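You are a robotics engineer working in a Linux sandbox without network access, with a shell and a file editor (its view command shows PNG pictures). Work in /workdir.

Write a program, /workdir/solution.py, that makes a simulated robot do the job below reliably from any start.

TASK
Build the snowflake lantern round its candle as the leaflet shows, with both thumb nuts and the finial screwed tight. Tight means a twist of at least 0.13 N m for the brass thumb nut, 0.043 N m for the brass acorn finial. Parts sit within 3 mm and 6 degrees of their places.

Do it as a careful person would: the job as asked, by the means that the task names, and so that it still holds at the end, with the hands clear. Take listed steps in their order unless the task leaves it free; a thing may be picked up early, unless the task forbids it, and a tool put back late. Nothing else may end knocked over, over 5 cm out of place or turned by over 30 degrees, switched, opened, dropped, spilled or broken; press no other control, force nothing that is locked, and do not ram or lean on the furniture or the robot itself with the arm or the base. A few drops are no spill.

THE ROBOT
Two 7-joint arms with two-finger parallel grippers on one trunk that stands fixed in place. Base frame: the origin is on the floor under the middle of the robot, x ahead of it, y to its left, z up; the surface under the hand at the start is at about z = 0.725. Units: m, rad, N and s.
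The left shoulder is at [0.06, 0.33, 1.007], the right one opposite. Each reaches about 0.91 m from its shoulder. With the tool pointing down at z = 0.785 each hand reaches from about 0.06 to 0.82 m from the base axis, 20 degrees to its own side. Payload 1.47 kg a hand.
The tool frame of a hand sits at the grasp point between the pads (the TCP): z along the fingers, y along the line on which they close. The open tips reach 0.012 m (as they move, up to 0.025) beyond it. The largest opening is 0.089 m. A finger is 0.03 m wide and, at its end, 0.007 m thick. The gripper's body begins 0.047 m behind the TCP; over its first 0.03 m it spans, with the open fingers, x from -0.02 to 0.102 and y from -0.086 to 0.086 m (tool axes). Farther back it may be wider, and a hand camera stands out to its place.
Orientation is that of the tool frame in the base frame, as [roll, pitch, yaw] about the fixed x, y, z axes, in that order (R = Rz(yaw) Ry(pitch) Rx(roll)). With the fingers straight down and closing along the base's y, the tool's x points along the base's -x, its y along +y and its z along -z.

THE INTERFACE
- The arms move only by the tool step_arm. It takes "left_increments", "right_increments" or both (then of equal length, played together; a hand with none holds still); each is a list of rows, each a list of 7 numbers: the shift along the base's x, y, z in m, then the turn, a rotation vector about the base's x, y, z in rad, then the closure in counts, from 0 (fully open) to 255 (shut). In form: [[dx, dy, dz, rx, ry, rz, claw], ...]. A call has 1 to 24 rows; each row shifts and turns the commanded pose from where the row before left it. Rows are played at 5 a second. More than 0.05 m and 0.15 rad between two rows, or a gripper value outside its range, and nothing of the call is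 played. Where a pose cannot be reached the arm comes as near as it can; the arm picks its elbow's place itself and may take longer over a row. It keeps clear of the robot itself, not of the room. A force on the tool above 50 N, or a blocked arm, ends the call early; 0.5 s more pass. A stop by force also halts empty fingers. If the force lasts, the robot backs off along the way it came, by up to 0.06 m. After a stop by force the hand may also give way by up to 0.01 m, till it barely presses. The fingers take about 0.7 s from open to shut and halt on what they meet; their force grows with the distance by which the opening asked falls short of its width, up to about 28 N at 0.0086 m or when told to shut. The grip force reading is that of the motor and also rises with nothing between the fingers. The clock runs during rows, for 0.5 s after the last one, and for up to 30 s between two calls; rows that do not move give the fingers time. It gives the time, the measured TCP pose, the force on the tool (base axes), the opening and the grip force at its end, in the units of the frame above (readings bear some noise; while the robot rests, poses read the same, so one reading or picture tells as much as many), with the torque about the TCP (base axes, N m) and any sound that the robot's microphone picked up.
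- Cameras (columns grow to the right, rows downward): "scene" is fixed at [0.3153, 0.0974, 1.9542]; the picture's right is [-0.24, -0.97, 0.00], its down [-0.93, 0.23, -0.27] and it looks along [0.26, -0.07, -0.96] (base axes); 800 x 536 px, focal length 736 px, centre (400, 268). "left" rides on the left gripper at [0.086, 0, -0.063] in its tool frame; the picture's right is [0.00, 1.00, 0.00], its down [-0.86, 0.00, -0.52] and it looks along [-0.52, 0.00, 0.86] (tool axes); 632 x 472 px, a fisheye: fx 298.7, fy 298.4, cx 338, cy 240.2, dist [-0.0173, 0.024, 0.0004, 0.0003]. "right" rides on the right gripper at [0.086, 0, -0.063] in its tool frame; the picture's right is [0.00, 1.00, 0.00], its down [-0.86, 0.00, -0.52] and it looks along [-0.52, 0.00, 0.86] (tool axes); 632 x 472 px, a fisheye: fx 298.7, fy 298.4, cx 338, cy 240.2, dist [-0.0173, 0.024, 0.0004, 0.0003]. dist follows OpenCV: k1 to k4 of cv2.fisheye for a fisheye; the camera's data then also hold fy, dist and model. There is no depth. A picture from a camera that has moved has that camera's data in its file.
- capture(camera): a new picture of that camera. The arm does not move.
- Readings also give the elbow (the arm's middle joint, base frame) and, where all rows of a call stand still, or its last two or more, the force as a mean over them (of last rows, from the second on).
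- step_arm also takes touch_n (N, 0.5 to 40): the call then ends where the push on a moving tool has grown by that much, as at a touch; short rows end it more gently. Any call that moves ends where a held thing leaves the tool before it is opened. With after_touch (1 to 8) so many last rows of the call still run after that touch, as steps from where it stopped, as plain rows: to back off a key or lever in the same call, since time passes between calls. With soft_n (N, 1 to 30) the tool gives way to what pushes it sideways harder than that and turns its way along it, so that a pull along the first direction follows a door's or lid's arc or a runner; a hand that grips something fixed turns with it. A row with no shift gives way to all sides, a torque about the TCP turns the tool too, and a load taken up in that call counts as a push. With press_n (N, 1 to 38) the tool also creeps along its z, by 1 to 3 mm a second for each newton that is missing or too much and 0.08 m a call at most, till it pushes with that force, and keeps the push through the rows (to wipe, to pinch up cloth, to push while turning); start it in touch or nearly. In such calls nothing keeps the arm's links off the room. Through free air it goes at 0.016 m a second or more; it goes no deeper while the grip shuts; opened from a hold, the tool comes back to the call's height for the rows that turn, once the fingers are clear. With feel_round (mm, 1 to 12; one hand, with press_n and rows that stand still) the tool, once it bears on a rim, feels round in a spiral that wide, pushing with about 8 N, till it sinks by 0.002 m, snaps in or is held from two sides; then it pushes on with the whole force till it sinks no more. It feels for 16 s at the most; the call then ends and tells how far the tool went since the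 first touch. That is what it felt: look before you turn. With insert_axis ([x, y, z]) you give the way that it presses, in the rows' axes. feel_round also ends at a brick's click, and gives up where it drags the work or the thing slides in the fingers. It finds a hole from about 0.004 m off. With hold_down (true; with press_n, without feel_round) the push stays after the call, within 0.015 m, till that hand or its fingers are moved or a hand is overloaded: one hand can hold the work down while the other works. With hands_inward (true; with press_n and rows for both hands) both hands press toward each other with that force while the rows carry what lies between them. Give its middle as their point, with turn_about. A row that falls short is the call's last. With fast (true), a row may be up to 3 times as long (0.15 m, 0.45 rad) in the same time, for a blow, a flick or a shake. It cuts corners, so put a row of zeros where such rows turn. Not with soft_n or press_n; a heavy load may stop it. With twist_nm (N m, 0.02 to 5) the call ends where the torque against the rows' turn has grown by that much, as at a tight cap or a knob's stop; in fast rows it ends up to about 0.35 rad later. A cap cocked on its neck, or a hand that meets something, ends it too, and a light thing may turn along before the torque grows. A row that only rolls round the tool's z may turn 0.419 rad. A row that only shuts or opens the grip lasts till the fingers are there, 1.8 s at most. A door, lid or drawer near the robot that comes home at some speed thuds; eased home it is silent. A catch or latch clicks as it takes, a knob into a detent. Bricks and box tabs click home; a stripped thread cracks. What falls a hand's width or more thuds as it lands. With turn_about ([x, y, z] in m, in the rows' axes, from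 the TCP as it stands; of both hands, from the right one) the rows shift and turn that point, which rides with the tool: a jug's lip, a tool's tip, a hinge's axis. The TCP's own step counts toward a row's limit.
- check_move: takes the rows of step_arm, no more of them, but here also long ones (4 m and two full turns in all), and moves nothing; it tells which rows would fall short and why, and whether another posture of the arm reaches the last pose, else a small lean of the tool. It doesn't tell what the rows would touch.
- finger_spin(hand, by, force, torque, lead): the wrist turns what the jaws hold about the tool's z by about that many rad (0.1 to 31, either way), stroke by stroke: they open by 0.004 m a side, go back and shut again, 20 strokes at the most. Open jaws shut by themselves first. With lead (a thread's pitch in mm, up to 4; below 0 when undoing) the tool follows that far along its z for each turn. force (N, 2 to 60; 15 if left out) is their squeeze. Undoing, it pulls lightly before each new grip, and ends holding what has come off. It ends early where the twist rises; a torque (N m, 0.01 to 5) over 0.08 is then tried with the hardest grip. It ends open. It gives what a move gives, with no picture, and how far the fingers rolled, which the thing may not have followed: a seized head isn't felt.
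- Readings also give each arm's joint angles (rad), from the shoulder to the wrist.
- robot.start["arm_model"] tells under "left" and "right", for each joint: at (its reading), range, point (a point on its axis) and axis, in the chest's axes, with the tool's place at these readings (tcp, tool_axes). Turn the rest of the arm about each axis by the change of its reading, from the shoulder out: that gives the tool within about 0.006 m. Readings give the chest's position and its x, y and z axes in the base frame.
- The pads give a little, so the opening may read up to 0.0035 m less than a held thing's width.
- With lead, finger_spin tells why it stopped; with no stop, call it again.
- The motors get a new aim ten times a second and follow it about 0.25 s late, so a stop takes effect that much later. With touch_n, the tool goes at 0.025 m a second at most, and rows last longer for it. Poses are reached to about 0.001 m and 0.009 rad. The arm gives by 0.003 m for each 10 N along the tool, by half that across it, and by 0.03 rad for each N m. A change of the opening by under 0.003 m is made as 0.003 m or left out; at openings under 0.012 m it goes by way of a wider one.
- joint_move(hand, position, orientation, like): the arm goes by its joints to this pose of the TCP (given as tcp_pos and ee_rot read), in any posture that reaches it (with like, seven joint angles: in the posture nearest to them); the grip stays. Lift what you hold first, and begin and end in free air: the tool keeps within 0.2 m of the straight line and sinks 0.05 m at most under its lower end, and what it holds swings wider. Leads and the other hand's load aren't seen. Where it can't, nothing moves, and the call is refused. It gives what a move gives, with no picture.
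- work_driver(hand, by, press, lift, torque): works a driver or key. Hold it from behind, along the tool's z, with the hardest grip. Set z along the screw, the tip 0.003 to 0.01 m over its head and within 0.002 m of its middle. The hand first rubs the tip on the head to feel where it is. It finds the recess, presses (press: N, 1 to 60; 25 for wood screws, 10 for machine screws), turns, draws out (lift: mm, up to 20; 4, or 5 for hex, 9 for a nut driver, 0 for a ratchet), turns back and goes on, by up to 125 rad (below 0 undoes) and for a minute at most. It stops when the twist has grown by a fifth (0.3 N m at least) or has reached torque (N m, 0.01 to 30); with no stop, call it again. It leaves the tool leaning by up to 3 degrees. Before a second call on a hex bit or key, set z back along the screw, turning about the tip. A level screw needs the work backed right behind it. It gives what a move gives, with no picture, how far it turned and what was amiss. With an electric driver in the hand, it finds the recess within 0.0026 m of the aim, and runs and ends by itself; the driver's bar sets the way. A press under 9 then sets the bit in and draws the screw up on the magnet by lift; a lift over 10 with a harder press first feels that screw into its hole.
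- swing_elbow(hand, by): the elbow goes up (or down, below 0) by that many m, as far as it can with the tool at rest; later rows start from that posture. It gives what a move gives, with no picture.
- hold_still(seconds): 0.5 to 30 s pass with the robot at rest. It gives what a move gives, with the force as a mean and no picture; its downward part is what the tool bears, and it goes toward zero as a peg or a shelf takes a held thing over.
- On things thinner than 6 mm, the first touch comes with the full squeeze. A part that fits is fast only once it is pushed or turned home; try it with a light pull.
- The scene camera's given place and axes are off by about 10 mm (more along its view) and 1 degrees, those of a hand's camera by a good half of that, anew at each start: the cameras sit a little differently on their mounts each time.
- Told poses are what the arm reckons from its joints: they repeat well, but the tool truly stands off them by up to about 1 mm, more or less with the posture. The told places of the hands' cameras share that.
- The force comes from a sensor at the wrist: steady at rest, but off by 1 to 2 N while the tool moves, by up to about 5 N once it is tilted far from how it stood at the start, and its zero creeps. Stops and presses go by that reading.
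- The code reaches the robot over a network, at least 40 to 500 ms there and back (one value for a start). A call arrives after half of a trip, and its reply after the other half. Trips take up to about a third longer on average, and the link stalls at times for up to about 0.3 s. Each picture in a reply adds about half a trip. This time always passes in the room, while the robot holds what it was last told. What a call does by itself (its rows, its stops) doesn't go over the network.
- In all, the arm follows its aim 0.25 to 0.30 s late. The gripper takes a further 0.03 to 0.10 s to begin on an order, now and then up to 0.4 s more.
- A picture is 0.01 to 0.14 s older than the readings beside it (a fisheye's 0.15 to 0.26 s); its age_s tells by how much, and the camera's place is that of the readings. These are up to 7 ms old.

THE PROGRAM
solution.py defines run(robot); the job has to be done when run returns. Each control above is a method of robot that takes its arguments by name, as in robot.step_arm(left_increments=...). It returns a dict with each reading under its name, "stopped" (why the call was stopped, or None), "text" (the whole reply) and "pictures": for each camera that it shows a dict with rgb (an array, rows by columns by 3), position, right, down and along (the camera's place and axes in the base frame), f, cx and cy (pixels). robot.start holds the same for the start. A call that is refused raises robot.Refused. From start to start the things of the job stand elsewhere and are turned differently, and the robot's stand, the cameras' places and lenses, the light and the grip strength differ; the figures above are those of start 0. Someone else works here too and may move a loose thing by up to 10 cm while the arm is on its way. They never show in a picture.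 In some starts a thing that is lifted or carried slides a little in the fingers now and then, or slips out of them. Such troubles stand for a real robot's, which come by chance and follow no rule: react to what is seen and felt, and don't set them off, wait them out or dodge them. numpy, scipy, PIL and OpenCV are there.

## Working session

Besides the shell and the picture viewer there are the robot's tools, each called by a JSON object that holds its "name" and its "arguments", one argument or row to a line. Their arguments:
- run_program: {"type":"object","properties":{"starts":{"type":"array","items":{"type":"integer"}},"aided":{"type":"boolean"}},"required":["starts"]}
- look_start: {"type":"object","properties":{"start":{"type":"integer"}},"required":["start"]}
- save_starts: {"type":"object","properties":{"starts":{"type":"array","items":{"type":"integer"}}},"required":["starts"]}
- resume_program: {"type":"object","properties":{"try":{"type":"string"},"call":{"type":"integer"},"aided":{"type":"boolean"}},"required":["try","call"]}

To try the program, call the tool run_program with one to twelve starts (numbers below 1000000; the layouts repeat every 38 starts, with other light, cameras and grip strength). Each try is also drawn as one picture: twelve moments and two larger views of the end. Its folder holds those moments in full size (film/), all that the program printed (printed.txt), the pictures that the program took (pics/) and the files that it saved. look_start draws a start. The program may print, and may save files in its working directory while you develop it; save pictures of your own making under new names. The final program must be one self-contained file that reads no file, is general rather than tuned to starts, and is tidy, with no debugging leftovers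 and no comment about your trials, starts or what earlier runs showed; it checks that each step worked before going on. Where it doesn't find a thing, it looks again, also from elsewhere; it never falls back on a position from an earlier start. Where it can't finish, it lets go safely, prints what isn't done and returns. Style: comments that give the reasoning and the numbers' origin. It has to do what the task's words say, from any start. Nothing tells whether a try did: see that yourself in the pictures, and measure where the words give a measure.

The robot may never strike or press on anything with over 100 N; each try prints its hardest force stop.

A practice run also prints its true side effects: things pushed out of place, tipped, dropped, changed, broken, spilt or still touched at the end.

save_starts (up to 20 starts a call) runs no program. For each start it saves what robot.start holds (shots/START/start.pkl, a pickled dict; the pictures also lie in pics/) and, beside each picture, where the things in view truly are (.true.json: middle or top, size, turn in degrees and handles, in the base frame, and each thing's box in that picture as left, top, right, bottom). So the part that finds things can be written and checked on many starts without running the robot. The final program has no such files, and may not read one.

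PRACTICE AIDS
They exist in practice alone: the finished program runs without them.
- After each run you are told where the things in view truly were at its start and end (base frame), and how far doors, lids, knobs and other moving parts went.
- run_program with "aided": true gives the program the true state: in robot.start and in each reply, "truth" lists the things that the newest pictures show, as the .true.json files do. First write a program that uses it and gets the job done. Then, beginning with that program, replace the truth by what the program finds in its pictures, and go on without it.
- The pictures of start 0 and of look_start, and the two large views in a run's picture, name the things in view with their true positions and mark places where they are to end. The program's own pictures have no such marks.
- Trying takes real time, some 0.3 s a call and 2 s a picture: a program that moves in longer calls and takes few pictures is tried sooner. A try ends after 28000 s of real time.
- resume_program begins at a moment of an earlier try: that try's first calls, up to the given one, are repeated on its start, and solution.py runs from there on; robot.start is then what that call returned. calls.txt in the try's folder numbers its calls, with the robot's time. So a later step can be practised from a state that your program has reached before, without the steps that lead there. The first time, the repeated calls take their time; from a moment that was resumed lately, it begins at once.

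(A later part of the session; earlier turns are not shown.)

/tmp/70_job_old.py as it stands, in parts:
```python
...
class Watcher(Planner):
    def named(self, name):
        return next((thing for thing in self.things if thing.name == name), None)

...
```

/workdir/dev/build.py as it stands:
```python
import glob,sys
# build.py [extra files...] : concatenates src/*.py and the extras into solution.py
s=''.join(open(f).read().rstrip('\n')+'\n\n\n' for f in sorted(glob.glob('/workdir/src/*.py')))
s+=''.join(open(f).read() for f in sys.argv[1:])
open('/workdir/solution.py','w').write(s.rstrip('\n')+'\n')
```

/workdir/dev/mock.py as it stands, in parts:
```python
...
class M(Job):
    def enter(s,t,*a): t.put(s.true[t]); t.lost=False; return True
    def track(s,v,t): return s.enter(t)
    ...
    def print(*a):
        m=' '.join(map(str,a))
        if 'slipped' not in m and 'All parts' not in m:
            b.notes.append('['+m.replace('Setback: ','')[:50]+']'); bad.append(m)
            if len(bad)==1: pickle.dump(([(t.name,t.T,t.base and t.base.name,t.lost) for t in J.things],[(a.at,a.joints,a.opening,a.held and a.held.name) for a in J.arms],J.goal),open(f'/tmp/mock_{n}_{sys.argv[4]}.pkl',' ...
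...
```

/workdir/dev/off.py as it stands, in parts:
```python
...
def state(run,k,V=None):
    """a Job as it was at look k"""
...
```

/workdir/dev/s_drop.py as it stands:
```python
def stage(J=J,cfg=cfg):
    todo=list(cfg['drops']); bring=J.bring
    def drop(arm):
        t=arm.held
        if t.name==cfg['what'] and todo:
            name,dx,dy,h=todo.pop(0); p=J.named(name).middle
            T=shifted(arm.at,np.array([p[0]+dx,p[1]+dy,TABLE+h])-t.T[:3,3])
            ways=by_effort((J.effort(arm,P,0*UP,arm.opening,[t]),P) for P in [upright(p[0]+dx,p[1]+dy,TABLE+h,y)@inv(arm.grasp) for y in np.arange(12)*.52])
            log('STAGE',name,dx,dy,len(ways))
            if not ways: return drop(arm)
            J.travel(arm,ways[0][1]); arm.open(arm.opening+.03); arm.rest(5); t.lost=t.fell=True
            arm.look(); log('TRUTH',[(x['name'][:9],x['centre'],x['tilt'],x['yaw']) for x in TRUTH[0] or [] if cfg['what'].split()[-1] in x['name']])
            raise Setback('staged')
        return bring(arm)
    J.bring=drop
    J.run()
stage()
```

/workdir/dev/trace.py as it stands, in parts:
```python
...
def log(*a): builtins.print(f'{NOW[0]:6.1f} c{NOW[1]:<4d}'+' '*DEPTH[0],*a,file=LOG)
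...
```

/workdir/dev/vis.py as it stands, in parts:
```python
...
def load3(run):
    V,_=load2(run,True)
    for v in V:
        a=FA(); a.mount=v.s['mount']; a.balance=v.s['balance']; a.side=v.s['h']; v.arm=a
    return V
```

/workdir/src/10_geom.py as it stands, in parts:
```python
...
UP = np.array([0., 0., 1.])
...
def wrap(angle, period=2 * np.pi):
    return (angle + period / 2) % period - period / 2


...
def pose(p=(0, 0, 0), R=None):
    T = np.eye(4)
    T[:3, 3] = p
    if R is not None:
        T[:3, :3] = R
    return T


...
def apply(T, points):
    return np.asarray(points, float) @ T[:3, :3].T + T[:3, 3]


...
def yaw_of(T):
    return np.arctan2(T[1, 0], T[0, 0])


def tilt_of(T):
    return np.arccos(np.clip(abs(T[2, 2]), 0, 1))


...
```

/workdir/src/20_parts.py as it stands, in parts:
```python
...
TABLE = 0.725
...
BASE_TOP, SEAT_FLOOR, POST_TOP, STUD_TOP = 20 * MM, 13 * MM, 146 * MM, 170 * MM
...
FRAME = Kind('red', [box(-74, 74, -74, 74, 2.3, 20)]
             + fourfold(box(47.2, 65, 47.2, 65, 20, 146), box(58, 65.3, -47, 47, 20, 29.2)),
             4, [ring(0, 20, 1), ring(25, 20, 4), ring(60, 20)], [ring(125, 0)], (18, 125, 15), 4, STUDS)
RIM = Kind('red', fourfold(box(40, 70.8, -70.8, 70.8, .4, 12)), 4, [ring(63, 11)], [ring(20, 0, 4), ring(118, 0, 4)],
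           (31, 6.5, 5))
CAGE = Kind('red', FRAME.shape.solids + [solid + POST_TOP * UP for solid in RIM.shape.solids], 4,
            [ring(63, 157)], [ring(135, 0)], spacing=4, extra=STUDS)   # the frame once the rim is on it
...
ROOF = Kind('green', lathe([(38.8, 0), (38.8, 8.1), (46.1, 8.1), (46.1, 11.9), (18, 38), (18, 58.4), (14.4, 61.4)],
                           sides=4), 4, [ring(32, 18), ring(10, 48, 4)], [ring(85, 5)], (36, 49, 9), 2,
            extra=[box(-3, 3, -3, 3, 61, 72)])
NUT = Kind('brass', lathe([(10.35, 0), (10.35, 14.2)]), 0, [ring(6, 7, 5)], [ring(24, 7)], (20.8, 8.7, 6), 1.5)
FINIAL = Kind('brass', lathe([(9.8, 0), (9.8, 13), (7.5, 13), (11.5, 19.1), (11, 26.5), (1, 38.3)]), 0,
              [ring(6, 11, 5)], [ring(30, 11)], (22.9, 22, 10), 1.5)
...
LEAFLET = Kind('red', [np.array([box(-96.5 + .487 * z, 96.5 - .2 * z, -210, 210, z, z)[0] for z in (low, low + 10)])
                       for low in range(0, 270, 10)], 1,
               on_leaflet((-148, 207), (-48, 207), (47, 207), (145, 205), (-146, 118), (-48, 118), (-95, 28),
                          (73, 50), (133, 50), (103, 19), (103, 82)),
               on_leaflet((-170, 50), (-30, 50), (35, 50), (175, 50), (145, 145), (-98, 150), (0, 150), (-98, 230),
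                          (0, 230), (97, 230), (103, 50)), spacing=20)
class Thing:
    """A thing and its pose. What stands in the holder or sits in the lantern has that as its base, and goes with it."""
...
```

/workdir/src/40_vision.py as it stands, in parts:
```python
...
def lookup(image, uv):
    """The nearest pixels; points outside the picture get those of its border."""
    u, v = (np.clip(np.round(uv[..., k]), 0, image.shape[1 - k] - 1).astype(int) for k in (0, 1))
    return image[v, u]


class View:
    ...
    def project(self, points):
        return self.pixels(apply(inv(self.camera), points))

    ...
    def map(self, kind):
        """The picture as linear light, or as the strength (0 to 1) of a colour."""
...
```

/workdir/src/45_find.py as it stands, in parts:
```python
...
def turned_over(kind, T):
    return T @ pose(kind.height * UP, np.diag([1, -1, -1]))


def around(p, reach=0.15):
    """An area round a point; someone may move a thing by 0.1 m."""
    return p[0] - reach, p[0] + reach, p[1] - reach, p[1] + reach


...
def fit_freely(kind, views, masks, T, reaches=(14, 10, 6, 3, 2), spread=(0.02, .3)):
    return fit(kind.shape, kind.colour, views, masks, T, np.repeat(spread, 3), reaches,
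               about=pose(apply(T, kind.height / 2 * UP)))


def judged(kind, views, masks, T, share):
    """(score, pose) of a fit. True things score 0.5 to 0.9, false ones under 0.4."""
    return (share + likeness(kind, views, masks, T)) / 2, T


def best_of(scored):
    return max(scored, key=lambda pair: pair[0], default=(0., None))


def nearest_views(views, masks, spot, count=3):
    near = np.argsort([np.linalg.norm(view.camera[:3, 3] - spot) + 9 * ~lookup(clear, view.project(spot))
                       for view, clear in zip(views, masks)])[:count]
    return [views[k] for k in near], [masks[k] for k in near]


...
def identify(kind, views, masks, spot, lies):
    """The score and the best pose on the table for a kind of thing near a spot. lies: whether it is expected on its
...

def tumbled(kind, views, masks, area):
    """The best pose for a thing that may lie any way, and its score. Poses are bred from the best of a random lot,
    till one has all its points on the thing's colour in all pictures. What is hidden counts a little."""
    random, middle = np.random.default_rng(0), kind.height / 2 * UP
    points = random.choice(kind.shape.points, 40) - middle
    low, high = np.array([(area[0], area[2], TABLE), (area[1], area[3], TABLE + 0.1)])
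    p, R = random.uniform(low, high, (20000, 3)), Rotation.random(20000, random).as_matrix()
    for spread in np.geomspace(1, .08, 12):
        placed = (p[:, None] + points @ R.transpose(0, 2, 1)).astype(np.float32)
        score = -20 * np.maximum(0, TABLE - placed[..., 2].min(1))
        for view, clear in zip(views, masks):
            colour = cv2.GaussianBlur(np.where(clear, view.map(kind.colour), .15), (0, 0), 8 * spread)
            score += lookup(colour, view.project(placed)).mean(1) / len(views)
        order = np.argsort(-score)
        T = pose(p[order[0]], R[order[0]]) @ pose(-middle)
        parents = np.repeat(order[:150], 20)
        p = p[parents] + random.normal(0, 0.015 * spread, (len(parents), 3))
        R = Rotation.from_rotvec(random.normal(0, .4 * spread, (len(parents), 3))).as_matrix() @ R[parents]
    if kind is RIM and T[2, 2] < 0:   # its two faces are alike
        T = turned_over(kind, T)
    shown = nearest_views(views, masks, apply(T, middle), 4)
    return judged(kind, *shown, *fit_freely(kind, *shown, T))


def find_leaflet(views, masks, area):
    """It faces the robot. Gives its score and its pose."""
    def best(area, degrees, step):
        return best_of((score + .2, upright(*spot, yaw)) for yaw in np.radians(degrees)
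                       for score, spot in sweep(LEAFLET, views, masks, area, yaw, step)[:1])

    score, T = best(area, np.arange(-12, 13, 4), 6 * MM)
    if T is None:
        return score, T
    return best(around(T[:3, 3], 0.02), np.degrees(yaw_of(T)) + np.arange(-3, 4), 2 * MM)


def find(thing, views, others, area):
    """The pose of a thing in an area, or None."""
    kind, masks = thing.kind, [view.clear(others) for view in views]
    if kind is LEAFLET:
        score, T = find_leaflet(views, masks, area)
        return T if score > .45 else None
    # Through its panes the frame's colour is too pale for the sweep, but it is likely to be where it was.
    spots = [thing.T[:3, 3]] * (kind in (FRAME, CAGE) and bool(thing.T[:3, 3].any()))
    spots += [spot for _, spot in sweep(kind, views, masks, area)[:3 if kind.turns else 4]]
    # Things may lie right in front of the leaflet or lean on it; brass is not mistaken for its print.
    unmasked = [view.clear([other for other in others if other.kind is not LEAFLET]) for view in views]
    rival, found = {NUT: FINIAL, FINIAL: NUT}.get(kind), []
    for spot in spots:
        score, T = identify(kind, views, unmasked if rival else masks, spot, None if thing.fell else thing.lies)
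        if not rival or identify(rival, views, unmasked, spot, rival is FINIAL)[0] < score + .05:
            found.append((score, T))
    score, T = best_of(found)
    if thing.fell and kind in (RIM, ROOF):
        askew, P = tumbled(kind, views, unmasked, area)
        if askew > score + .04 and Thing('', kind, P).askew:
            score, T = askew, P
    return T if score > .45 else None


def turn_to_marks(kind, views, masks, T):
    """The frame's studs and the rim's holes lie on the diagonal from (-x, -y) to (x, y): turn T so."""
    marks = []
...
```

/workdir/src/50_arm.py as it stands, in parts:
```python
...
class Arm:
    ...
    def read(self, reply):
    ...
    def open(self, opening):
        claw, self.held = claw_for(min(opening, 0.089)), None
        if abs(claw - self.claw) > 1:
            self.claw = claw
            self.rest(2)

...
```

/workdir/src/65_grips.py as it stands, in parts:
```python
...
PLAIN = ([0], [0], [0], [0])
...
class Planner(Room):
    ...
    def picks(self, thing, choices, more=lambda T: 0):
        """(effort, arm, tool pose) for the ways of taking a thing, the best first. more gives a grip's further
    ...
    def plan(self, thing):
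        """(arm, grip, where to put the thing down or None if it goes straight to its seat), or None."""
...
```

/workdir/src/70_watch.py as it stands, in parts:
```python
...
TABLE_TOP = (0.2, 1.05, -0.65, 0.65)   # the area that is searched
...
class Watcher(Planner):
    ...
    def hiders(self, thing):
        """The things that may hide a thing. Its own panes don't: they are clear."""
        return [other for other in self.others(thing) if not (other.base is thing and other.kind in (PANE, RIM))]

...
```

```bash
cd /workdir && cat > dev/slips.py <<'E'
import glob,re,numpy as np
for d in sorted(glob.glob('/workdir/runs/0[23]*_start*')):
    try: L=open(d+'/log.txt').read().split('\n')
    except: continue
    for i,l in enumerate(L):
        m=re.search(r'Setback: the (.*) slipped out',l)
        if not m: continue
        n=m[1]
        b=[x for x in L[:i] if re.search(r'= (see|enter) \S+ '+n+' <',x)]
        a=[x for x in L[i:] if re.search(r'= enter True '+n+' <',x)]
        fr=[x for x in L[:i] if re.search(r'= (see|enter) \S+ frame <',x)]
        P=lambda x:np.array([float(v) for v in re.search(r'<(\S+) (\S+) (\S+)',x).groups()])
        tk=[x for x in L[:i] if 'look' in x][-1]
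        if b and a and fr: print(d[-11:],n,'dt %.1f'%(float(l[:6])-float(tk[:6])),'moved',np.round(np.linalg.norm((P(a[0])-P(b[-1]))[:2]),3),'from frame before/after',np.round(np.linalg.norm((P(b[-1])-P(fr[-1]))[:2]),3),np.round(np.linalg.norm((P(a[0])-P(fr[-1]))[:2]),3), re.search(r't[\d.]+>',a[0])[0])
E
python dev/slips.py
```

```text
/025_start0 rim dt 13.5 moved 0.075 from frame before/after 0.388 0.316 t0.0>
/025_start0 rim dt 10.9 moved 0.001 from frame before/after 0.316 0.317 t0.0>
025_start10 candle dt 14.3 moved 0.01 from frame before/after 0.155 0.163 t0.0>
025_start10 roof dt 10.6 moved 0.01 from frame before/after 0.24 0.244 t0.0>
/025_start4 nut dt 15.4 moved 0.383 from frame before/after 0.318 0.244 t0.0>
/027_start1 rim dt 14.3 moved 0.035 from frame before/after 0.337 0.348 t0.0>
027_start13 other nut dt 11.9 moved 0.057 from frame before/after 0.165 0.167 t0.0>
027_start13 other nut dt 12.3 moved 0.025 from frame before/after 0.167 0.192 t0.0>
027_start14 rim dt 8.8 moved 0.001 from frame before/after 0.327 0.326 t0.0>
027_start15 nut dt 12.0 moved 0.19 from frame before/after 0.178 0.153 t0.0>
027_start17 rim dt 16.1 moved 0.362 from frame before/after 0.394 0.139 t0.0>
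027_start17 rim dt 11.7 moved 0.003 from frame before/after 0.294 0.291 t0.0>
027_start19 other nut dt 18.9 moved 0.011 from frame before/after 0.214 0.206 t0.0>
028_start15 other nut dt 7.0 moved 0.04 from frame before/after 0.209 0.211 t0.0>
032_start23 nut dt 8.8 moved 0.049 from frame before/after 0.174 0.217 t0.0>
032_start23 nut dt 13.3 moved 0.579 from frame before/after 0.225 0.716 t90.0>
032_start30 candle dt 11.8 moved 0.009 from frame before/after 0.176 0.17 t0.0>
032_start30 roof dt 13.9 moved 0.011 from frame before/after 0.414 0.405 t0.0>
032_start32 rim dt 14.3 moved 0.061 from frame before/after 0.391 0.331 t0.0>
```

```bash
cd /workdir && cat dev/off.py; grep -n -E "STAGE|TRUTH|enter.*rim|PRINT|look" runs/034_start25/log.txt | tail -50 | cut -c1-170
```

```text
import glob,pickle,sys,time
for f in sorted(glob.glob('/workdir/src/*.py')): exec(compile(open(f).read(),f,'exec'))
exec(open('/workdir/dev/vis.py').read().split('\n',1)[1])
KINDS=dict(PARTS); KINDS['pane']=PANE
class NoRobot:
    class Refused(Exception): pass
    def __init__(s,n): s.start=pickle.load(open(f'/workdir/shots/{n%38}/start.pkl','rb'))
    def check_move(s,**k): return {}
def state(run,k,V=None):
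    """a Job as it was at look k"""
    V=V or load3(run); s=V[k].s; J=Job(NoRobot(int(run.split('start')[1]))); J.things=[]; J.named=lambda n:next((t for t in J.things if t.name==n),None)
    for n,T,b,lost,held in s['things']:
        t=Thing(n,KINDS[n],T); t.lost=lost; t._b=b; J.things.append(t)
        if held: J._held=t
    for t in J.things:
        if t._b: t.put(t.T,J.named(t._b))
    J.frame=J.named('frame'); J.holder=J.named('holder')
    if J.named('rim') and J.named('rim').base: J.frame.kind=CAGE
    a=J.arms[s['h']=='right']; a.at=s['at']; a.opening=s['op']; a.mount=s['mount']; a.balance=s['balance']; a.joints=s.get('joints',a.kin.posture(a.at))
    if hasattr(J,'_held'): a.hold(J._held,J._held.T)
    V[k].arm=a
    return J,a,V
486:2039.0 c1099 PRINT Setback: no way to bring the rim to its place
490:2045.8 c1102  look 189 right <0.3998 -0.5404 1.0805 y-130.3 t0.0>
491:2050.2 c1106  look 190 right <0.4395 -0.2200 1.0799 y-130.2 t0.0>
492:2057.7 c1110  look 191 right <0.4394 -0.1400 1.0801 y50.3 t0.3>
494:2062.4 c1115  look 192 left <0.4006 0.5400 1.0800 y130.2 t0.2>
495:2066.9 c1119  look 193 left <0.4401 0.2193 1.0800 y130.2 t0.5>
496:2073.9 c1123  look 194 left <0.4398 0.1393 1.0801 y-50.0 t0.2>
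499:2073.9 c1123  = enter True rim <0.5756 -0.1074 0.8142 y130.6 t79.3> ttilt 0 err [23.9, -47.2, -61.7] yaw 11.6 
506:2094.7 c1126  look 195 left <0.5500 0.3397 1.0798 y61.4 t0.1>
507:2098.9 c1130  look 196 left <0.5900 0.0200 1.0794 y61.3 t0.1>
508:2106.2 c1134  look 197 left <0.5645 -0.0419 1.0801 y-118.6 t0.3>
511:2119.6 c1141  look 198 right <0.5496 -0.3399 1.0801 y-61.6 t0.1>
512:2124.0 c1145  look 199 right <0.5901 -0.0196 1.0794 y-61.2 t0.1>
513:2131.3 c1149  look 200 right <0.5649 0.0427 1.0800 y118.5 t0.1>
517:2146.6 c1153  look 201 right <0.4998 -0.4195 1.0802 y-90.0 t0.4>
518:2150.8 c1157  look 202 right <0.5403 -0.1000 1.0801 y-89.9 t0.3>
519:2158.1 c1161  look 203 right <0.5412 -0.0189 1.0798 y89.9 t0.2>
522:2166.2 c1167  look 204 left <0.5001 0.4198 1.0797 y89.9 t0.1>
523:2170.6 c1171  look 205 left <0.5394 0.1010 1.0802 y90.0 t0.1>
524:2180.1 c1176  look 206 left <0.5399 0.0197 1.0791 y-89.7 t0.4>
530:2200.8 c1182   look 207 right <0.5207 -0.1242 1.0049 y134.9 t0.2>
531:2204.8 c1185   look 208 right <0.5213 -0.1254 1.0050 y26.5 t0.3>
532:2209.0 c1188   look 209 right <0.5212 -0.1251 1.0050 y-88.4 t0.4>
533:2209.0 c1188   = enter True rim <0.5801 -0.1020 0.8114 y104.1 t76.9> ttilt 0 err [28.1, -42.0, -64.3] yaw -14.9 
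534:2209.0 c1188 PRINT Setback: no way to bring the rim to its place
538:2215.5 c1191  look 210 right <0.4002 -0.5404 1.0801 y-130.1 t0.2>
540:2220.9 c1196  look 211 right <0.4395 -0.2197 1.0798 y-130.0 t0.1>
541:2228.2 c1200  look 212 right <0.4400 -0.1393 1.0799 y49.9 t0.1>
543:2233.0 c1205  look 213 left <0.3998 0.5398 1.0794 y130.4 t0.1>
544:2237.4 c1209  look 214 left <0.4403 0.2203 1.0806 y130.0 t0.2>
546:2245.7 c1214  look 215 left <0.4404 0.1404 1.0802 y-49.9 t0.1>
549:2245.7 c1214  = enter True rim <0.5590 -0.0751 0.8299 y120.6 t44.9> ttilt 0 err [8.0, -16.3, -42.9] yaw 1.6 
556:2268.4 c1217  look 216 left <0.5501 0.3406 1.0807 y61.6 t0.2>
557:2272.6 c1221  look 217 left <0.5891 0.0200 1.0794 y61.4 t0.2>
558:2279.8 c1225  look 218 left <0.5658 -0.0420 1.0795 y-118.5 t0.3>
561:2293.3 c1232  look 219 right <0.5503 -0.3394 1.0795 y-61.2 t0.0>
562:2298.0 c1236  look 220 right <0.5896 -0.0199 1.0798 y-61.3 t0.1>
563:2305.1 c1240  look 221 right <0.5669 0.0416 1.0798 y118.6 t0.3>
567:2321.9 c1244  look 222 right <0.4993 -0.4200 1.0795 y-90.1 t0.4>
568:2326.1 c1248  look 223 right <0.5394 -0.1007 1.0808 y-90.1 t0.3>
569:2335.6 c1253  look 224 right <0.5399 -0.0195 1.0801 y90.1 t0.5>
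572:2342.9 c1259  look 225 left <0.4999 0.4199 1.0804 y90.3 t0.1>
573:2347.3 c1263  look 226 left <0.5396 0.1010 1.0796 y90.1 t0.0>
575:2357.7 c1269  look 227 left <0.5398 0.0206 1.0796 y-90.1 t0.1>
581:2380.8 c1275   look 228 right <0.5059 -0.0971 1.0214 y139.0 t0.3>
582:2384.8 c1278   look 229 right <0.5063 -0.0986 1.0211 y29.8 t0.2>
583:2389.0 c1281   look 230 right <0.5060 -0.0971 1.0210 y-84.8 t0.3>
584:2389.0 c1281   = enter True rim <0.5809 -0.0994 0.8140 y-111.1 t85.8> ttilt 0 err [35.0, -49.5, -63.5] yaw 39.9 
585:2389.0 c1281 PRINT Setback: no way to bring the rim to its place
589:2394.6 c1283 PRINT Not built in: rim, nut, other nut, roof, finial
```

```bash
cd /workdir && cat dev/vis.py; cat > dev/t35.py <<'E'
exec(open('/workdir/dev/off.py').read())
run='034_start25'; V=load3(run)
J,a,V=state(run,189,V)
print([ (t['name'],t['centre'],t['yaw'],t['tilt']) for t in V[190].s['truth'] if 'rim' in t['name'] or 'lantern' in t['name']])
ims=[V[k].raw for k in range(189,195)]
cv2.imwrite('/workdir/view/a.jpg',cv2.cvtColor(np.vstack([np.hstack(ims[:3]),np.hstack(ims[3:])]),cv2.COLOR_RGB2BGR))
E
python dev/t35.py
```

```text
for f in ('10_geom','20_parts','30_kin','40_vision','45_find'): exec(open(f'/workdir/src/{f}.py').read())
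import pickle,sys,time
from scipy.optimize import least_squares
class FA:
    def __init__(s): s.mount=MOUNT.copy(); s.balance=np.ones(3)
def mkview(arm,pic,p,e,op):
    arm.at=pose(p,Rotation.from_euler('xyz',e).as_matrix()); arm.opening=op; return View(pic,arm)
def wb(views):
    c=np.concatenate([v.raw[60:300:4,150:520:4].reshape(-1,3) for v in views]).astype(float)
    c=c[(c.min(1)>90)&(c.max(1)<245)&(c.max(1)/c.min(1).clip(1)<1.3)]; return np.median(c.mean(1,keepdims=True)/c,0)
def load(run,arms=None):
    S=pickle.load(open(f'/workdir/runs/{run}/shots.pkl','rb')); arms=arms or {'left':FA(),'right':FA()}
    V=[mkview(arms[s['h']],s['pic'],s['p'],s['e'],s['op']) for s in S]
    for v,s in zip(V,S): v.s=s
    for a in arms.values():
        w=[v for v in V if v.arm is a]
        if w: a.balance=wb(w)
    return V,arms
def overlay(v,items,sc=2,all_edges=False,crop=None,gam=1):
    im=cv2.resize((255*(v.raw[...,::-1]/255.)**gam).astype('u1'),None,fx=sc,fy=sc,interpolation=cv2.INTER_CUBIC)
    for shape,T in items:
        eye=apply(inv(T),v.camera[:3,3])
        i=np.flatnonzero(shape.depth(eye,shape.points)>.998) if all_edges else shape.outline(eye)[0]
        for a,b in v.project(apply(T,shape.points[i])): cv2.circle(im,(int(round((a+.5)*sc-.5)),int(round((b+.5)*sc-.5))),1 if sc>2 else 0,(0,255,0),-1)
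    if crop: im=im[int(crop[1]*sc):int(crop[3]*sc),int(crop[0]*sc):int(crop[2]*sc)]
    return im
def grid(ims,cols,name='a.jpg'):
    H=max(i.shape[0] for i in ims);W=max(i.shape[1] for i in ims)
    ims=[cv2.copyMakeBorder(i,0,H-i.shape[0],0,W-i.shape[1],0) for i in ims]
    while len(ims)%cols: ims.append(ims[0]*0)
    cv2.imwrite('/workdir/view/'+name,np.vstack([np.hstack(ims[i:i+cols]) for i in range(0,len(ims),cols)]),[1,90])
def rect(v,T,o,ex,ey,xr,yr,ppm=20,gr=2,gam=.6):
    xs=np.arange(xr[0],xr[1],1/ppm); ys=np.arange(yr[1],yr[0],-1/ppm); X,Y=np.meshgrid(xs,ys)
    uv=v.project(apply(T,(np.array(o,float)+X[...,None]*ex+Y[...,None]*ey)*1e-3)).astype('f4')
    im=cv2.remap(v.raw[...,::-1].copy(),uv[...,0],uv[...,1],cv2.INTER_CUBIC); im=(255*(im/255.)**gam).astype('u1')
    for x in np.arange(np.ceil(xr[0]/gr)*gr,xr[1],gr):
        u=int(round((x-xr[0])*ppm)); cv2.putText(im,'%g'%x,(u-8,12),0,.35,(255,0,0),1)
        for y in np.arange(np.ceil(yr[0]/gr)*gr,yr[1],gr):
            w=int(round((yr[1]-y)*ppm)); cv2.circle(im,(u,w),1,(0,255,0),-1); cv2.putText(im,'%g'%y,(0,w+4),0,.35,(255,0,0),1)
    return im
X,Y,Z=np.eye(3)
from scipy.spatial import cKDTree
def geofit(f,G,sig,colour,views,T,spread,reaches=(14,8,5,3,2,2),spacing=.002,per_view=0.3):
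    keys=list(G); G=dict(G); G0=dict(G); nk=len(keys); sig=np.array(sig,float); x=np.zeros(6); PV=[np.zeros(3) for v in views]
    for it,reach in enumerate(reaches):
        sh=Shape(f(G),spacing); dP=np.array([(Shape(f({**G,k:G[k]+.01}),counts=sh.counts).points-sh.points)/.01 for k in keys]); tree=cKDTree(sh.points)
        ms=[v.edges(sh,colour,shifted(T@nudge(x),pv),reach) for v,pv in zip(views,PV)]; ii=[tree.query(m[0])[1] for m in ms]
        g1=np.array([G[k]-G0[k] for k in keys])
        def res(z): return np.concatenate([((v.project(apply(shifted(T@nudge(z[nk:nk+6]),z[nk+6+3*j:][:3]),m[0]+np.tensordot(z[:nk]*1e3-g1,dP[:,i],1)))-m[1])*m[2]).sum(1) for j,(v,m,i) in enumerate(zip(views,ms,ii))])
        z=settle(res,np.r_[g1*MM,x,np.concatenate(PV)],np.r_[sig*MM*(it>0),spread,np.full(3*len(views),per_view*MM)],max(.5,reach/2.5))
        G={k:G0[k]+z[j]*1e3 for j,k in enumerate(keys)}; x=z[nk:nk+6]; PV=list(z[nk+6:].reshape(-1,3))
    r=res(z); T=T@nudge(x); print(colour,{k:round(float(v),2) for k,v in G.items()},(T[:3,3]*1e3).round(1),round(np.degrees(yaw_of(T)),1),'med',np.median(abs(r)).round(2),len(r),sum(m[3] for m in ms),(np.array(PV)*1e3).round(1).tolist())
    return G,T,Shape(f(G),.001)
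def load2(run,keep=False):
    if '/' not in run: run='/workdir/runs/'+run
    f=open(run+'/shots.pkl','rb'); V=[]; arms={'left':FA(),'right':FA()}
    while True:
        try: s=pickle.load(f)
        except EOFError: break
        s['pic']['rgb']=cv2.imdecode(s['pic']['rgb'],1); a=arms[s['h']]; a.side=s['h']; a.at=s['at']; a.opening=s['op']; v=View(s['pic'],a); v.s=s; V.append(v)
        if keep: a.mount=s['mount']; a.balance=s['balance']
    if not keep:
        for a in arms.values():
            w=[v for v in V if v.arm is a]
            if w: a.balance=wb(w)
    return V,arms
def small(v,sc=.5,t=None):
    im=cv2.resize(v.raw[...,::-1],None,fx=sc,fy=sc,interpolation=cv2.INTER_AREA); cv2.putText(im,t or '',(5,15),0,.5,(0,255,255),1); return im
import glob
SURV=sorted(glob.glob('/workdir/runs/02[012]_*'))
def truths(V):
    T={}
    for v in V:
        for t in v.s['truth']: T[t['name'].split()[-1],tuple(np.round(t['centre'],2))]=t
    out=[]
    for (n,c),t in T.items():
        if not any(m==n and np.linalg.norm(np.subtract(u['centre'],t['centre']))<.01 for m,u in out): out.append((n,t))
    return out
def load3(run):
    V,_=load2(run,True)
    for v in V:
        a=FA(); a.mount=v.s['mount']; a.balance=v.s['balance']; a.side=v.s['h']; v.arm=a
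    return V
[('red lantern frame', [0.529, -0.026, 0.81], -79.0, 0), ('red top rim', [0.549, -0.055, 0.877], -61.0, 0), ('green lantern roof', [0.681, 0.418, 0.761], -15.0, 0)]
```

View /workdir/view/a.jpg

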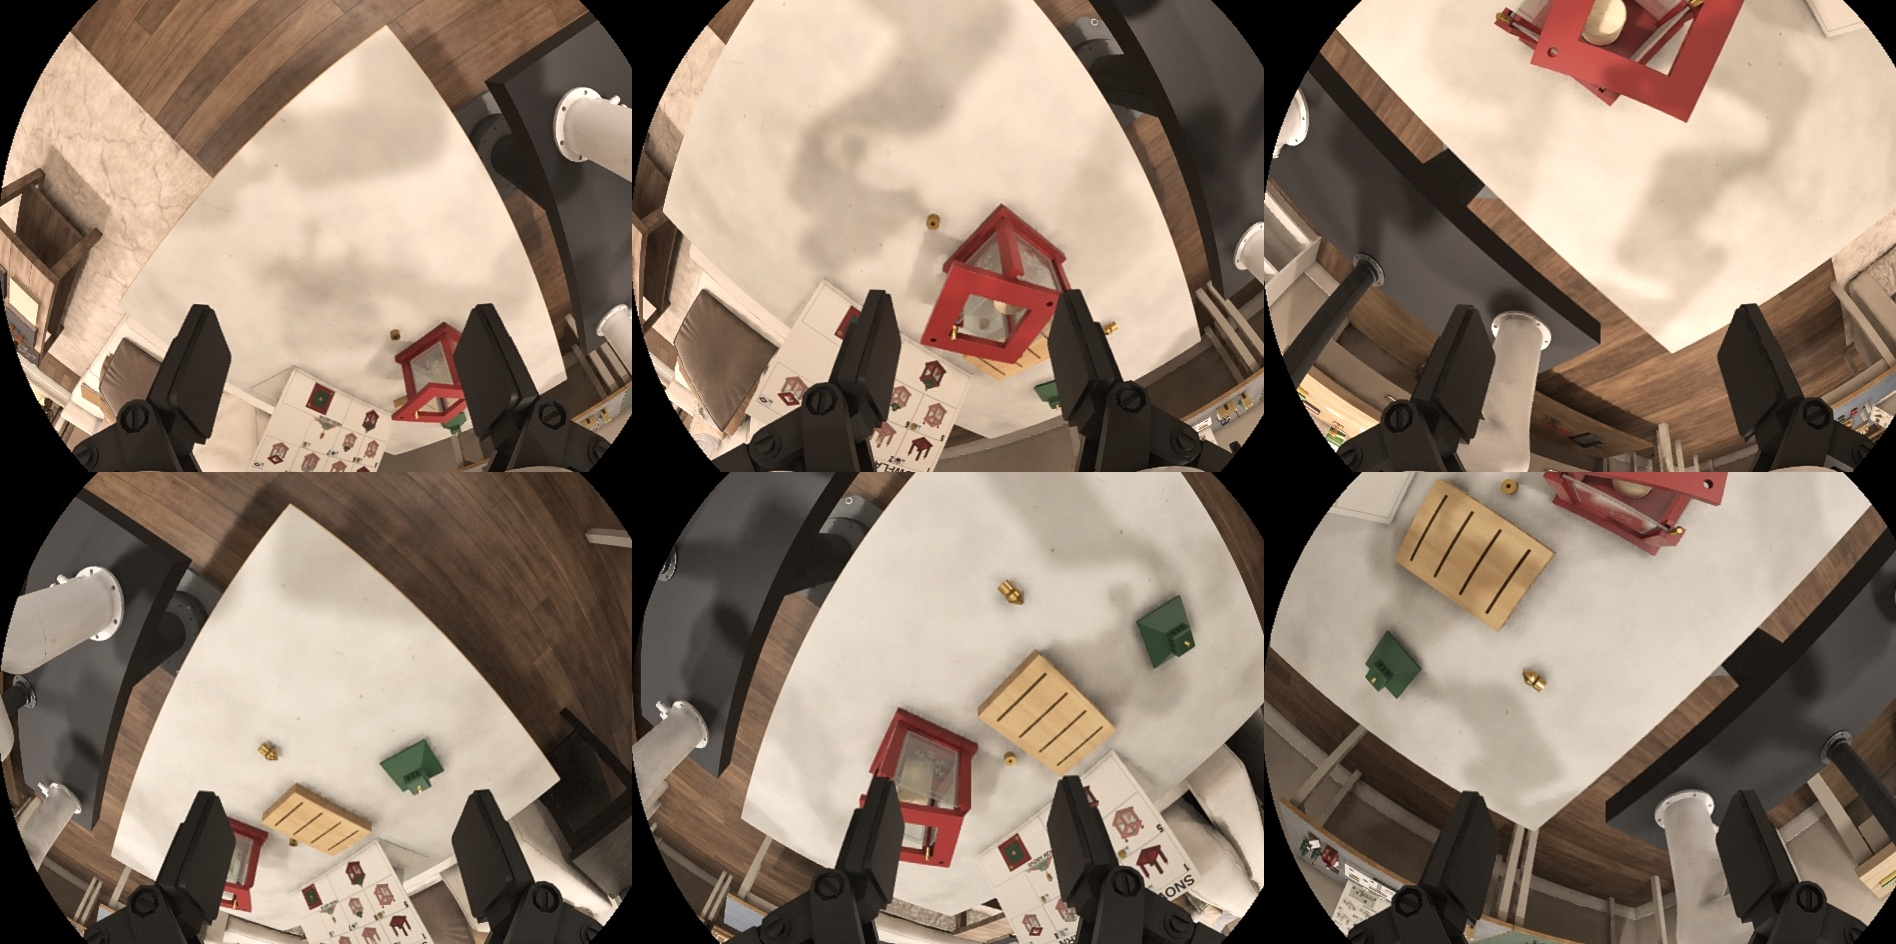

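```bash
cd /workdir && cp -r src dev/src_034 && python - <<'E'
import re
p='src/45_find.py'; s=open(p).read()
old=s[s.index('def tumbled('):s.index('def find_leaflet')]
new='''def tumbled(kind, views, others, area, floor=TABLE):
    """The score and the best pose for a thing that may lie any way over a floor. Poses are bred from the best of a
    random lot, till one has all its points on the thing's colour in all pictures. What is hidden counts a little."""
    random, middle = np.random.default_rng(0), kind.height / 2 * UP
    points = random.choice(kind.shape.points, 40) - middle
    masks = [view.clear(others if floor == TABLE else ()) for view in views]   # nothing hides the lantern's top
    low, high = np.array([(area[0], area[2], floor), (area[1], area[3], floor + kind.radius)])
    p, R = random.uniform(low, high, (20000, 3)), Rotation.random(20000, random).as_matrix()
    for spread in np.geomspace(1, .08, 12):
        placed = (p[:, None] + points @ R.transpose(0, 2, 1)).astype(np.float32)
        score = -20 * np.maximum(0, floor - placed[..., 2].min(1))
        for view, clear in zip(views, masks):
            colour = cv2.GaussianBlur(np.where(clear, view.map(kind.colour), .15), (0, 0), 8 * spread)
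            score += lookup(colour, view.project(placed)).mean(1) / len(views)
        order = np.argsort(-score)
        T = pose(p[order[0]], R[order[0]]) @ pose(-middle)
        parents = np.repeat(order[:150], 20)
        p = p[parents] + random.normal(0, 0.015 * spread, (len(parents), 3))
        R = Rotation.from_rotvec(random.normal(0, .4 * spread, (len(parents), 3))).as_matrix() @ R[parents]
    if kind is RIM and T[2, 2] < 0:   # its two faces are alike
        T = turned_over(kind, T)
    shown = nearest_views(views, [view.clear(others, Thing('', kind, T)) for view in views], apply(T, middle), 4)
    return judged(kind, *shown, *fit_freely(kind, *shown, T))


'''
s=s.replace(old,new)
open(p,'w').write(s)
E
cat > dev/t35.py <<'E'
exec(open('/workdir/dev/off.py').read())
run='034_start25'; V=load3(run)
for ks in (range(189,195),range(195,201),range(201,207),range(207,210),range(228,231)):
    J,a,V=state(run,ks[0],V); vs=[V[k] for k in ks]; rim=J.named('rim'); others=[o for o in J.hiders(rim) if o.kind is not LEAFLET]
    for area,floor in ((TABLE_TOP,TABLE),(around(J.frame.middle,.08),TABLE+POST_TOP)):
        t=time.time(); sc,T=tumbled(RIM,vs,others,area,floor); print(ks,round(sc,2),apply(T,.006*UP).round(4),np.degrees([wrap(yaw_of(T)+np.radians(61),np.pi/2),tilt_of(T)]).round(1),round(time.time()-t,1))
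E
python dev/t35.py
```

```text
range(189, 195) 0.66 [ 0.5729 -0.1022  0.8153] [-0.8 79.3] 1.2
range(189, 195) 0.96 [ 0.5495 -0.0555  0.8778] [0.2 0.2] 1.0
range(195, 201) 0.54 [ 0.585  -0.1105  0.8108] [ 0.4 89.6] 1.2
range(195, 201) 0.96 [ 0.5496 -0.0554  0.8767] [-0.1  0.3] 1.1
range(201, 207) 0.48 [ 0.5819 -0.1008  0.818 ] [ 0. 84.] 1.2
range(201, 207) 0.95 [ 0.5492 -0.0549  0.8769] [0.1 0.3] 1.1
range(207, 210) 0.51 [ 0.5771 -0.097   0.8128] [ 0.6 76.9] 0.6
range(207, 210) 0.96 [ 0.5495 -0.0555  0.8774] [0.1 0.3] 0.6
range(228, 231) 0.53 [ 0.585  -0.1053  0.8083] [ 1.8 85. ] 0.6
range(228, 231) 0.96 [ 0.5496 -0.0554  0.8776] [0.1 0.3] 0.6
```

```bash
cd /workdir && python - <<'E'
p='src/45_find.py'; s=open(p).read()
old=s[s.index("    # Things may lie right in front of the leaflet"):s.index("    return T if score > .45 else None\n\n\ndef turn_to_marks")]
new='''    # Things may lie right in front of the leaflet or lean on it; brass is not mistaken for its print.
    others = [other for other in others if other.kind is not LEAFLET]
    rival, found = {NUT: FINIAL, FINIAL: NUT}.get(kind), []
    if rival:
        masks = [view.clear(others) for view in views]
    for spot in spots:
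        score, T = identify(kind, views, masks, spot, None if thing.fell else thing.lies)
        if not rival or identify(rival, views, masks, spot, rival is FINIAL)[0] < score + .05:
            found.append((score, T))
    if thing.fell and kind in (RIM, ROOF):
        tops = [(around(other.middle, 0.08), TABLE + POST_TOP) for other in others if other.kind in (FRAME, CAGE)]
        for place in [(area, TABLE), *tops]:
            score, T = tumbled(kind, views, others, *place)
            if Thing('', kind, T).askew:
                found.append((score - .04, T))
    score, T = best_of(found)
'''
s=s.replace(old,new)
s=s.replace("def tumbled(kind, views, others, area, floor=TABLE):","def tumbled(kind, views, others, area, floor):")
s=s.replace("floor + kind.radius)])","floor + 0.1)])")
open(p,'w').write(s)
E
cat > dev/t35.py <<'E'
exec(open('/workdir/dev/off.py').read())
run='034_start25'; V=load3(run)
for ks in (range(189,195),range(207,210),):
    J,a,V=state(run,ks[0],V); vs=[V[k] for k in ks]; rim=J.named('rim'); rim.fell=rim.lost=True
    print(J.enter(J.frame,vs,TABLE_TOP),J.frame.T[:3,3]); t=time.time()
    print(J.enter(rim,vs,TABLE_TOP),rim.middle,rim.askew,time.time()-t); print(J.track(vs[-1:],rim),rim.middle)
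    print([(round(e,2),a.side,T[:3,3].round(3)) for e,a,T in J.picks(rim,PLAIN)])
    w=J.plan(rim); print(w and (w[0].side,w[1][:3,3],tilt_of(w[1]),w[2][:3,3]))
E
python dev/t35.py
```

```text
True [ 0.52969532 -0.02461286  0.725     ]
True [ 0.54947954 -0.0554528   0.8777734 ] True 2.07792329788208
True [ 0.54900942 -0.05479674  0.87774193]
[(np.float64(0.74), 'left', array([ 0.522, -0.006,  0.899]))]
('left', array([ 0.52220543, -0.00643609,  0.89887853]), np.float64(0.0051439925197951965), array([0.44814735, 0.52762513, 0.75145173]))
True [ 0.5298313  -0.02613555  0.725     ]
True [ 0.549513   -0.05553487  0.87737944] True 1.1720850467681885
True [ 0.54947797 -0.05533681  0.87691632]
[(np.float64(0.79), 'left', array([ 0.522, -0.007,  0.898]))]
('left', array([ 0.52249115, -0.00696496,  0.89779304]), np.float64(0.00044795420480076264), array([0.44809219, 0.52772068, 0.7514519 ]))
```

```bash
cd /workdir && cat > dev/res.txt <<'E'
dict(run='032_start25',call=212,built=['pane'],until='nut',script='s_drop.py',what='rim',drops=[('frame',.02,-.03,.2),('frame',.04,.01,.2),('frame',0.003,0.002,.19),('holder',.05,.06,.12),('roof',.04,.0,.15)])
E
python dev/build.py dev/trace.py dev/resume.py
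```

```text
(no output)
```

{"name": "resume_program", "arguments": {
  "try": "032_start25",
  "call": 212,
  "aided": true
}}

```text
start 25: the program ran to its end; ended at 1435 s after 512 calls; force stops 0; side effects: none; picture: runs/035_start25/film.png
truly, at the start (base frame, m): red lantern frame middle [0.528, -0.025, 0.81], turned -80.0 degrees; cream church candle middle [0.559, -0.254, 0.772], turned -122.0 degrees; snowflake pane middle [0.571, 0.178, 0.793], turned -90.0 degrees; snowflake pane middle [0.619, 0.178, 0.793], turned -90.0 degrees; snowflake pane middle [0.663, 0.177, 0.793], turned -90.0 degrees; snowflake pane middle [0.711, 0.177, 0.793], turned -90.0 degrees; red top rim middle [0.721, -0.389, 0.731], turned 171.0 degrees; green lantern roof middle [0.681, 0.418, 0.761], turned -15.0 degrees; brass thumb nut middle [0.651, 0.074, 0.732], turned -47.0 degrees; brass thumb nut middle [0.57, -0.157, 0.732], turned -102.0 degrees; brass acorn finial middle [0.46, 0.28, 0.737], turned 175.0 degrees; pane holder middle [0.641, 0.177, 0.739], turned -90.0 degrees
truly, at the end (base frame, m): red lantern frame middle [0.53, -0.027, 0.81], turned -79.0 degrees; cream church candle middle [0.531, -0.026, 0.785], turned -90.0 degrees; snowflake pane middle [0.519, 0.029, 0.807], turned -169.0 degrees; snowflake pane middle [0.476, -0.037, 0.807], turned -79.0 degrees; snowflake pane middle [0.586, -0.017, 0.807], turned 101.0 degrees; snowflake pane middle [0.542, -0.081, 0.807], turned 11.0 degrees; red top rim middle [0.531, -0.026, 0.877], turned 11.0 degrees; green lantern roof middle [0.68, 0.418, 0.761], turned -15.0 degrees; brass thumb nut middle [0.596, -0.071, 0.89], turned 149.0 degrees; brass thumb nut middle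 [0.57, -0.157, 0.732], turned -102.0 degrees; pane holder middle [0.641, 0.177, 0.739], turned -90.0 degrees; snowflake lantern leaflet middle [0.9, 0.006, 0.858], turned -87.0 degrees
```

```bash
cd /workdir && grep -E "STAGE|TRUTH|enter.*rim|PRINT|take|put_down|Trace" runs/035_start25/log.txt | cut -c1-170
```

```text
   0.0 c212   take right rim <0.7296 -0.3383 0.7519 y-8.4 t0.0>
 394.1 c230   = take True op 0.0307 
 394.1 c230   STAGE frame 0.02 -0.03 11
 401.5 c235   TRUTH [('red top r', [0.551, -0.051, 0.886], 20, 179.0)]
 401.5 c235  PRINT Setback: staged
 438.4 c261   = enter True rim <0.5531 -0.0523 0.8807 y-1.0 t20.2> ttilt 20 err [0.7, 0.2, 0.3] yaw 0.0 
 438.4 c261   take left rim <0.5476 -0.0997 0.9195 y-4.6 t13.5>
 463.8 c265   = take False op 0.0488 
 463.8 c265   take left rim <0.5472 -0.1002 0.9191 y-4.6 t13.4>
 475.2 c275   = take True op 0.0307 
 475.2 c275   put_down left <0.3948 -0.2646 0.7538 y180.0 t15.0>
 491.6 c283   take left rim <0.4002 -0.2649 0.7519 y179.6 t0.0>
 495.6 c288   = take False op 0.0485 
 495.6 c288   take left rim <0.3999 -0.2639 0.7519 y-0.3 t0.0>
 512.5 c299   = take True op 0.0307 
 512.5 c299   STAGE frame 0.04 0.01 11
 519.7 c304   TRUTH [('red top r', [0.676, 0.036, 0.746], 170, -165.0)]
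 519.7 c304  PRINT Setback: staged
 563.3 c331   = enter True rim <0.6765 0.0360 0.7391 y105.3 t9.7> ttilt 170 err [0.6, -1.0, -1.0] yaw 0.3 
 692.8 c396    = enter True rim <0.6757 0.0371 0.7400 y106.0 t9.9> ttilt 170 err [-0.3, 0.0, -0.1] yaw 1.0 
 692.8 c396  PRINT Setback: no way to bring the rim to its place
 742.4 c423   = enter True rim <0.6760 0.0363 0.7394 y105.2 t9.7> ttilt 170 err [-0.0, -0.7, -0.7] yaw 0.2 
 795.8 c447   take right rim <0.6913 -0.0207 0.7568 y15.2 t9.5>
 835.0 c463   = take True op 0.0307 
 835.0 c463   put_down right <0.4555 -0.3192 0.7514 y90.0 t2.2>
 848.7 c470   take left rim <0.4008 -0.2656 0.7519 y-0.2 t0.0>
 874.5 c488   = take True op 0.0307 
 874.5 c488   STAGE frame 0.003 0.002 11
 881.8 c491  PRINT Setback: the left arm fell short of its path
 883.2 c492    put_down left <0.4001 -0.2646 0.7521 y-0.0 t0.2>
 898.4 c500   take left rim <0.4009 -0.2645 0.7519 y0.3 t0.0>
 910.9 c511   = take True op 0.0312 
 910.9 c511   STAGE holder 0.05 0.06 11
 919.5 c516   TRUTH [('red top r', [0.658, 0.274, 0.752], 167, 150.0)]
 919.5 c516  PRINT Setback: staged
 970.3 c546   = enter False rim <0.6556 0.2710 0.8445 y60.0 t0.5> ttilt 167 err [-2.4, -2.9, 98.5] yaw 0.0 
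1027.6 c573   = enter True rim <0.6574 0.2730 0.7474 y58.6 t13.1> ttilt 167 err [-0.6, 0.4, 1.2] yaw -1.4 cpu 5
1027.6 c573   take left rim <0.6077 0.3032 0.7675 y-120.0 t6.7>
1051.8 c588   = take True op 0.0307 
1051.8 c588   put_down left <0.3961 -0.2646 0.7532 y-180.0 t11.3>
1068.6 c596   take left rim <0.4008 -0.2641 0.7519 y-0.0 t0.0>
1087.2 c609   = take True op 0.0312 
1087.2 c609   STAGE roof 0.04 0.0 7
1097.6 c615   TRUTH [('red top r', [0.729, 0.448, 0.769], 147, 115.0)]
1097.6 c615  PRINT Setback: staged
1140.0 c643   = enter True rim <0.7267 0.4478 0.7630 y25.1 t32.7> ttilt 147 err [0.6, 1.2, -1.0] yaw 0.1 
1140.0 c643   take left rim <0.7063 0.4995 0.7888 y25.1 t0.0>
1178.4 c656   = take True op 0.0307 
1178.4 c656   put_down left <0.4826 0.5372 0.7551 y-60.0 t32.7>
1192.1 c663   take left rim <0.4888 0.5280 0.7519 y-60.0 t0.0>
1206.8 c675   = take True op 0.0312 
1227.9 c689   take left other nut <0.6520 0.0738 0.7534 y66.6 t0.0>
1246.3 c701   = take True op 0.0208 
```

```bash
cd /workdir && sed -n '/c488 /,/c500 /p' runs/035_start25/log.txt | cut -c1-220; sed -n '/c331 /,/c447 /p' runs/035_start25/log.txt | grep -v "look" | cut -c1-200 | head -60; grep -n -E "^ *(27[0-9]|49[0-9]|48[5-9])" runs/035_start25/calls.txt | head -0; tail -5 runs/035_start25/calls.txt
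```

```text
 874.5 c488   = take True op 0.0307 
 874.5 c488   STAGE frame 0.003 0.002 11
 876.1 c489   swing_elbow {'hand': 'left', 'by': 0.05332585058190009}
 881.8 c491  PRINT Setback: the left arm fell short of its path
 881.8 c491  recover
 883.2 c492   park right
 883.2 c492   put_back left
 883.2 c492    put_down left <0.4001 -0.2646 0.7521 y-0.0 t0.2>
 890.2 c496     look 55 left <0.4003 -0.2652 0.7975 y-0.2 t0.3>
 890.2 c496     = see_in_hand None grasp [-0.1, 55.5, 27.1] tilt 0.2  ttilt 180 err [-0.0, 0.4, 1.2] yaw -0.2 
 895.7 c498      STOP in row 11 (left hand): the force on the tool changed by as muc [0.4011, -0.2644, 0.7524] [-0.4, 0.9, 0.7] [-0.01, -0.11, 0.04] {}
 895.7 c498     = lower True (0.0160)<0.4011 -0.2644 0.7524 y0.3 t0.4>[-0.4  0.9  0.7] foot 0.7254 
 898.4 c500  build_in rim
 563.3 c331   = enter True frame <0.5296 -0.0257 0.7250 y100.8 t0.0> ttilt 0 err [0.6, 0.3, -12.0] yaw -0.2 
 563.3 c331   = enter True leaflet <0.6960 0.1640 0.7250 y2.0 t0.0>notruth cpu 3
 563.3 c331   = enter True rim <0.6765 0.0360 0.7391 y105.3 t9.7> ttilt 170 err [0.6, -1.0, -1.0] yaw 0.3 
 563.3 c331   = enter True holder <0.6065 0.2118 0.7250 y179.3 t0.0>notruth 
 563.3 c331   = enter True roof <0.6803 0.4189 0.7250 y-15.1 t0.0> ttilt 0 err [-0.7, 0.9, -5.3] yaw -0.1 
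 563.3 c331   = enter True finial <0.4408 0.2810 0.7348 y-4.2 t85.3> ttilt 85 err [-0.2, -0.4, -0.6] yaw 0.8 cpu 4
 563.3 c331   = enter True nut <0.5715 -0.1577 0.7250 y0.0 t0.0> ttilt 0 err [1.5, -0.7, 0.1] yaw 12.0 cpu 4
 563.3 c331   = enter False other nut <0.6516 0.0745 0.7250 y0.0 t0.0> ttilt 0 err [0.6, 0.5, 0.1] yaw -43.0 cpu 4
 563.3 c331   park left
 599.3 c342   park right
 618.4 c355   = enter False other nut <0.6516 0.0745 0.7250 y0.0 t0.0> ttilt 0 err [0.6, 0.5, 0.1] yaw -43.0 cpu 4
 618.4 c355   park right
 641.6 c367   park left
 643.1 c368    swing_elbow {'hand': 'left', 'by': 0.025131457382943978}
 666.0 c382   = enter False other nut <0.6516 0.0745 0.7250 y0.0 t0.0> ttilt 0 err [0.6, 0.5, 0.1] yaw -43.0 cpu 4
 666.0 c382  build_in rim
 666.0 c382   inspect rim
 666.0 c382    park right
 673.8 c383     swing_elbow {'hand': 'right', 'by': 0.04775688843251169}
 683.6 c389    swing_elbow {'hand': 'left', 'by': 0.022004819060217784}
 688.8 c393    swing_elbow {'hand': 'left', 'by': 0.025341647977962012}
 692.8 c396    = enter True rim <0.6757 0.0371 0.7400 y106.0 t9.9> ttilt 170 err [-0.3, 0.0, -0.1] yaw 1.0 
 692.8 c396  PRINT Setback: no way to bring the rim to its place
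 692.8 c396  recover
 692.8 c396  survey
 692.8 c396   park right
 698.1 c397   swing_elbow {'hand': 'left', 'by': 0.030362811599134343}
 718.2 c409   park left
 736.8 c420   swing_elbow {'hand': 'right', 'by': 0.02}
 742.4 c423   = enter True frame <0.5296 -0.0259 0.7250 y100.7 t0.0> ttilt 0 err [0.6, 0.1, -12.0] yaw -0.3 
 742.4 c423   = enter False leaflet <0.6960 0.1640 0.7250 y2.0 t0.0>notruth cpu 3
 742.4 c423   = enter True rim <0.6760 0.0363 0.7394 y105.2 t9.7> ttilt 170 err [-0.0, -0.7, -0.7] yaw 0.2 
 742.4 c423   = enter True holder <0.6057 0.2119 0.7250 y179.5 t0.0>notruth 
 742.4 c423   = enter True roof <0.6796 0.4190 0.7250 y-15.1 t0.0> ttilt 0 err [-1.4, 1.0, -5.3] yaw -0.1 
 742.4 c423   = enter True finial <0.4404 0.2816 0.7348 y-4.8 t85.3> ttilt 85 err [-0.6, -0.0, -0.6] yaw 0.2 cpu 4
 742.4 c423   = enter True nut <0.5714 -0.1577 0.7250 y0.0 t0.0> ttilt 0 err [1.4, -0.7, 0.1] yaw 12.0 cpu 4
 742.4 c423   = enter False other nut <0.6516 0.0745 0.7250 y0.0 t0.0> ttilt 0 err [0.6, 0.5, 0.1] yaw -43.0 
 742.4 c423   park left
 776.8 c434   park right
720 1401.1 s step_arm
721 1402.2 s step_arm
722 1403.2 s step_arm
723 1433.4 s finger_spin
724 1434.9 s step_arm
```

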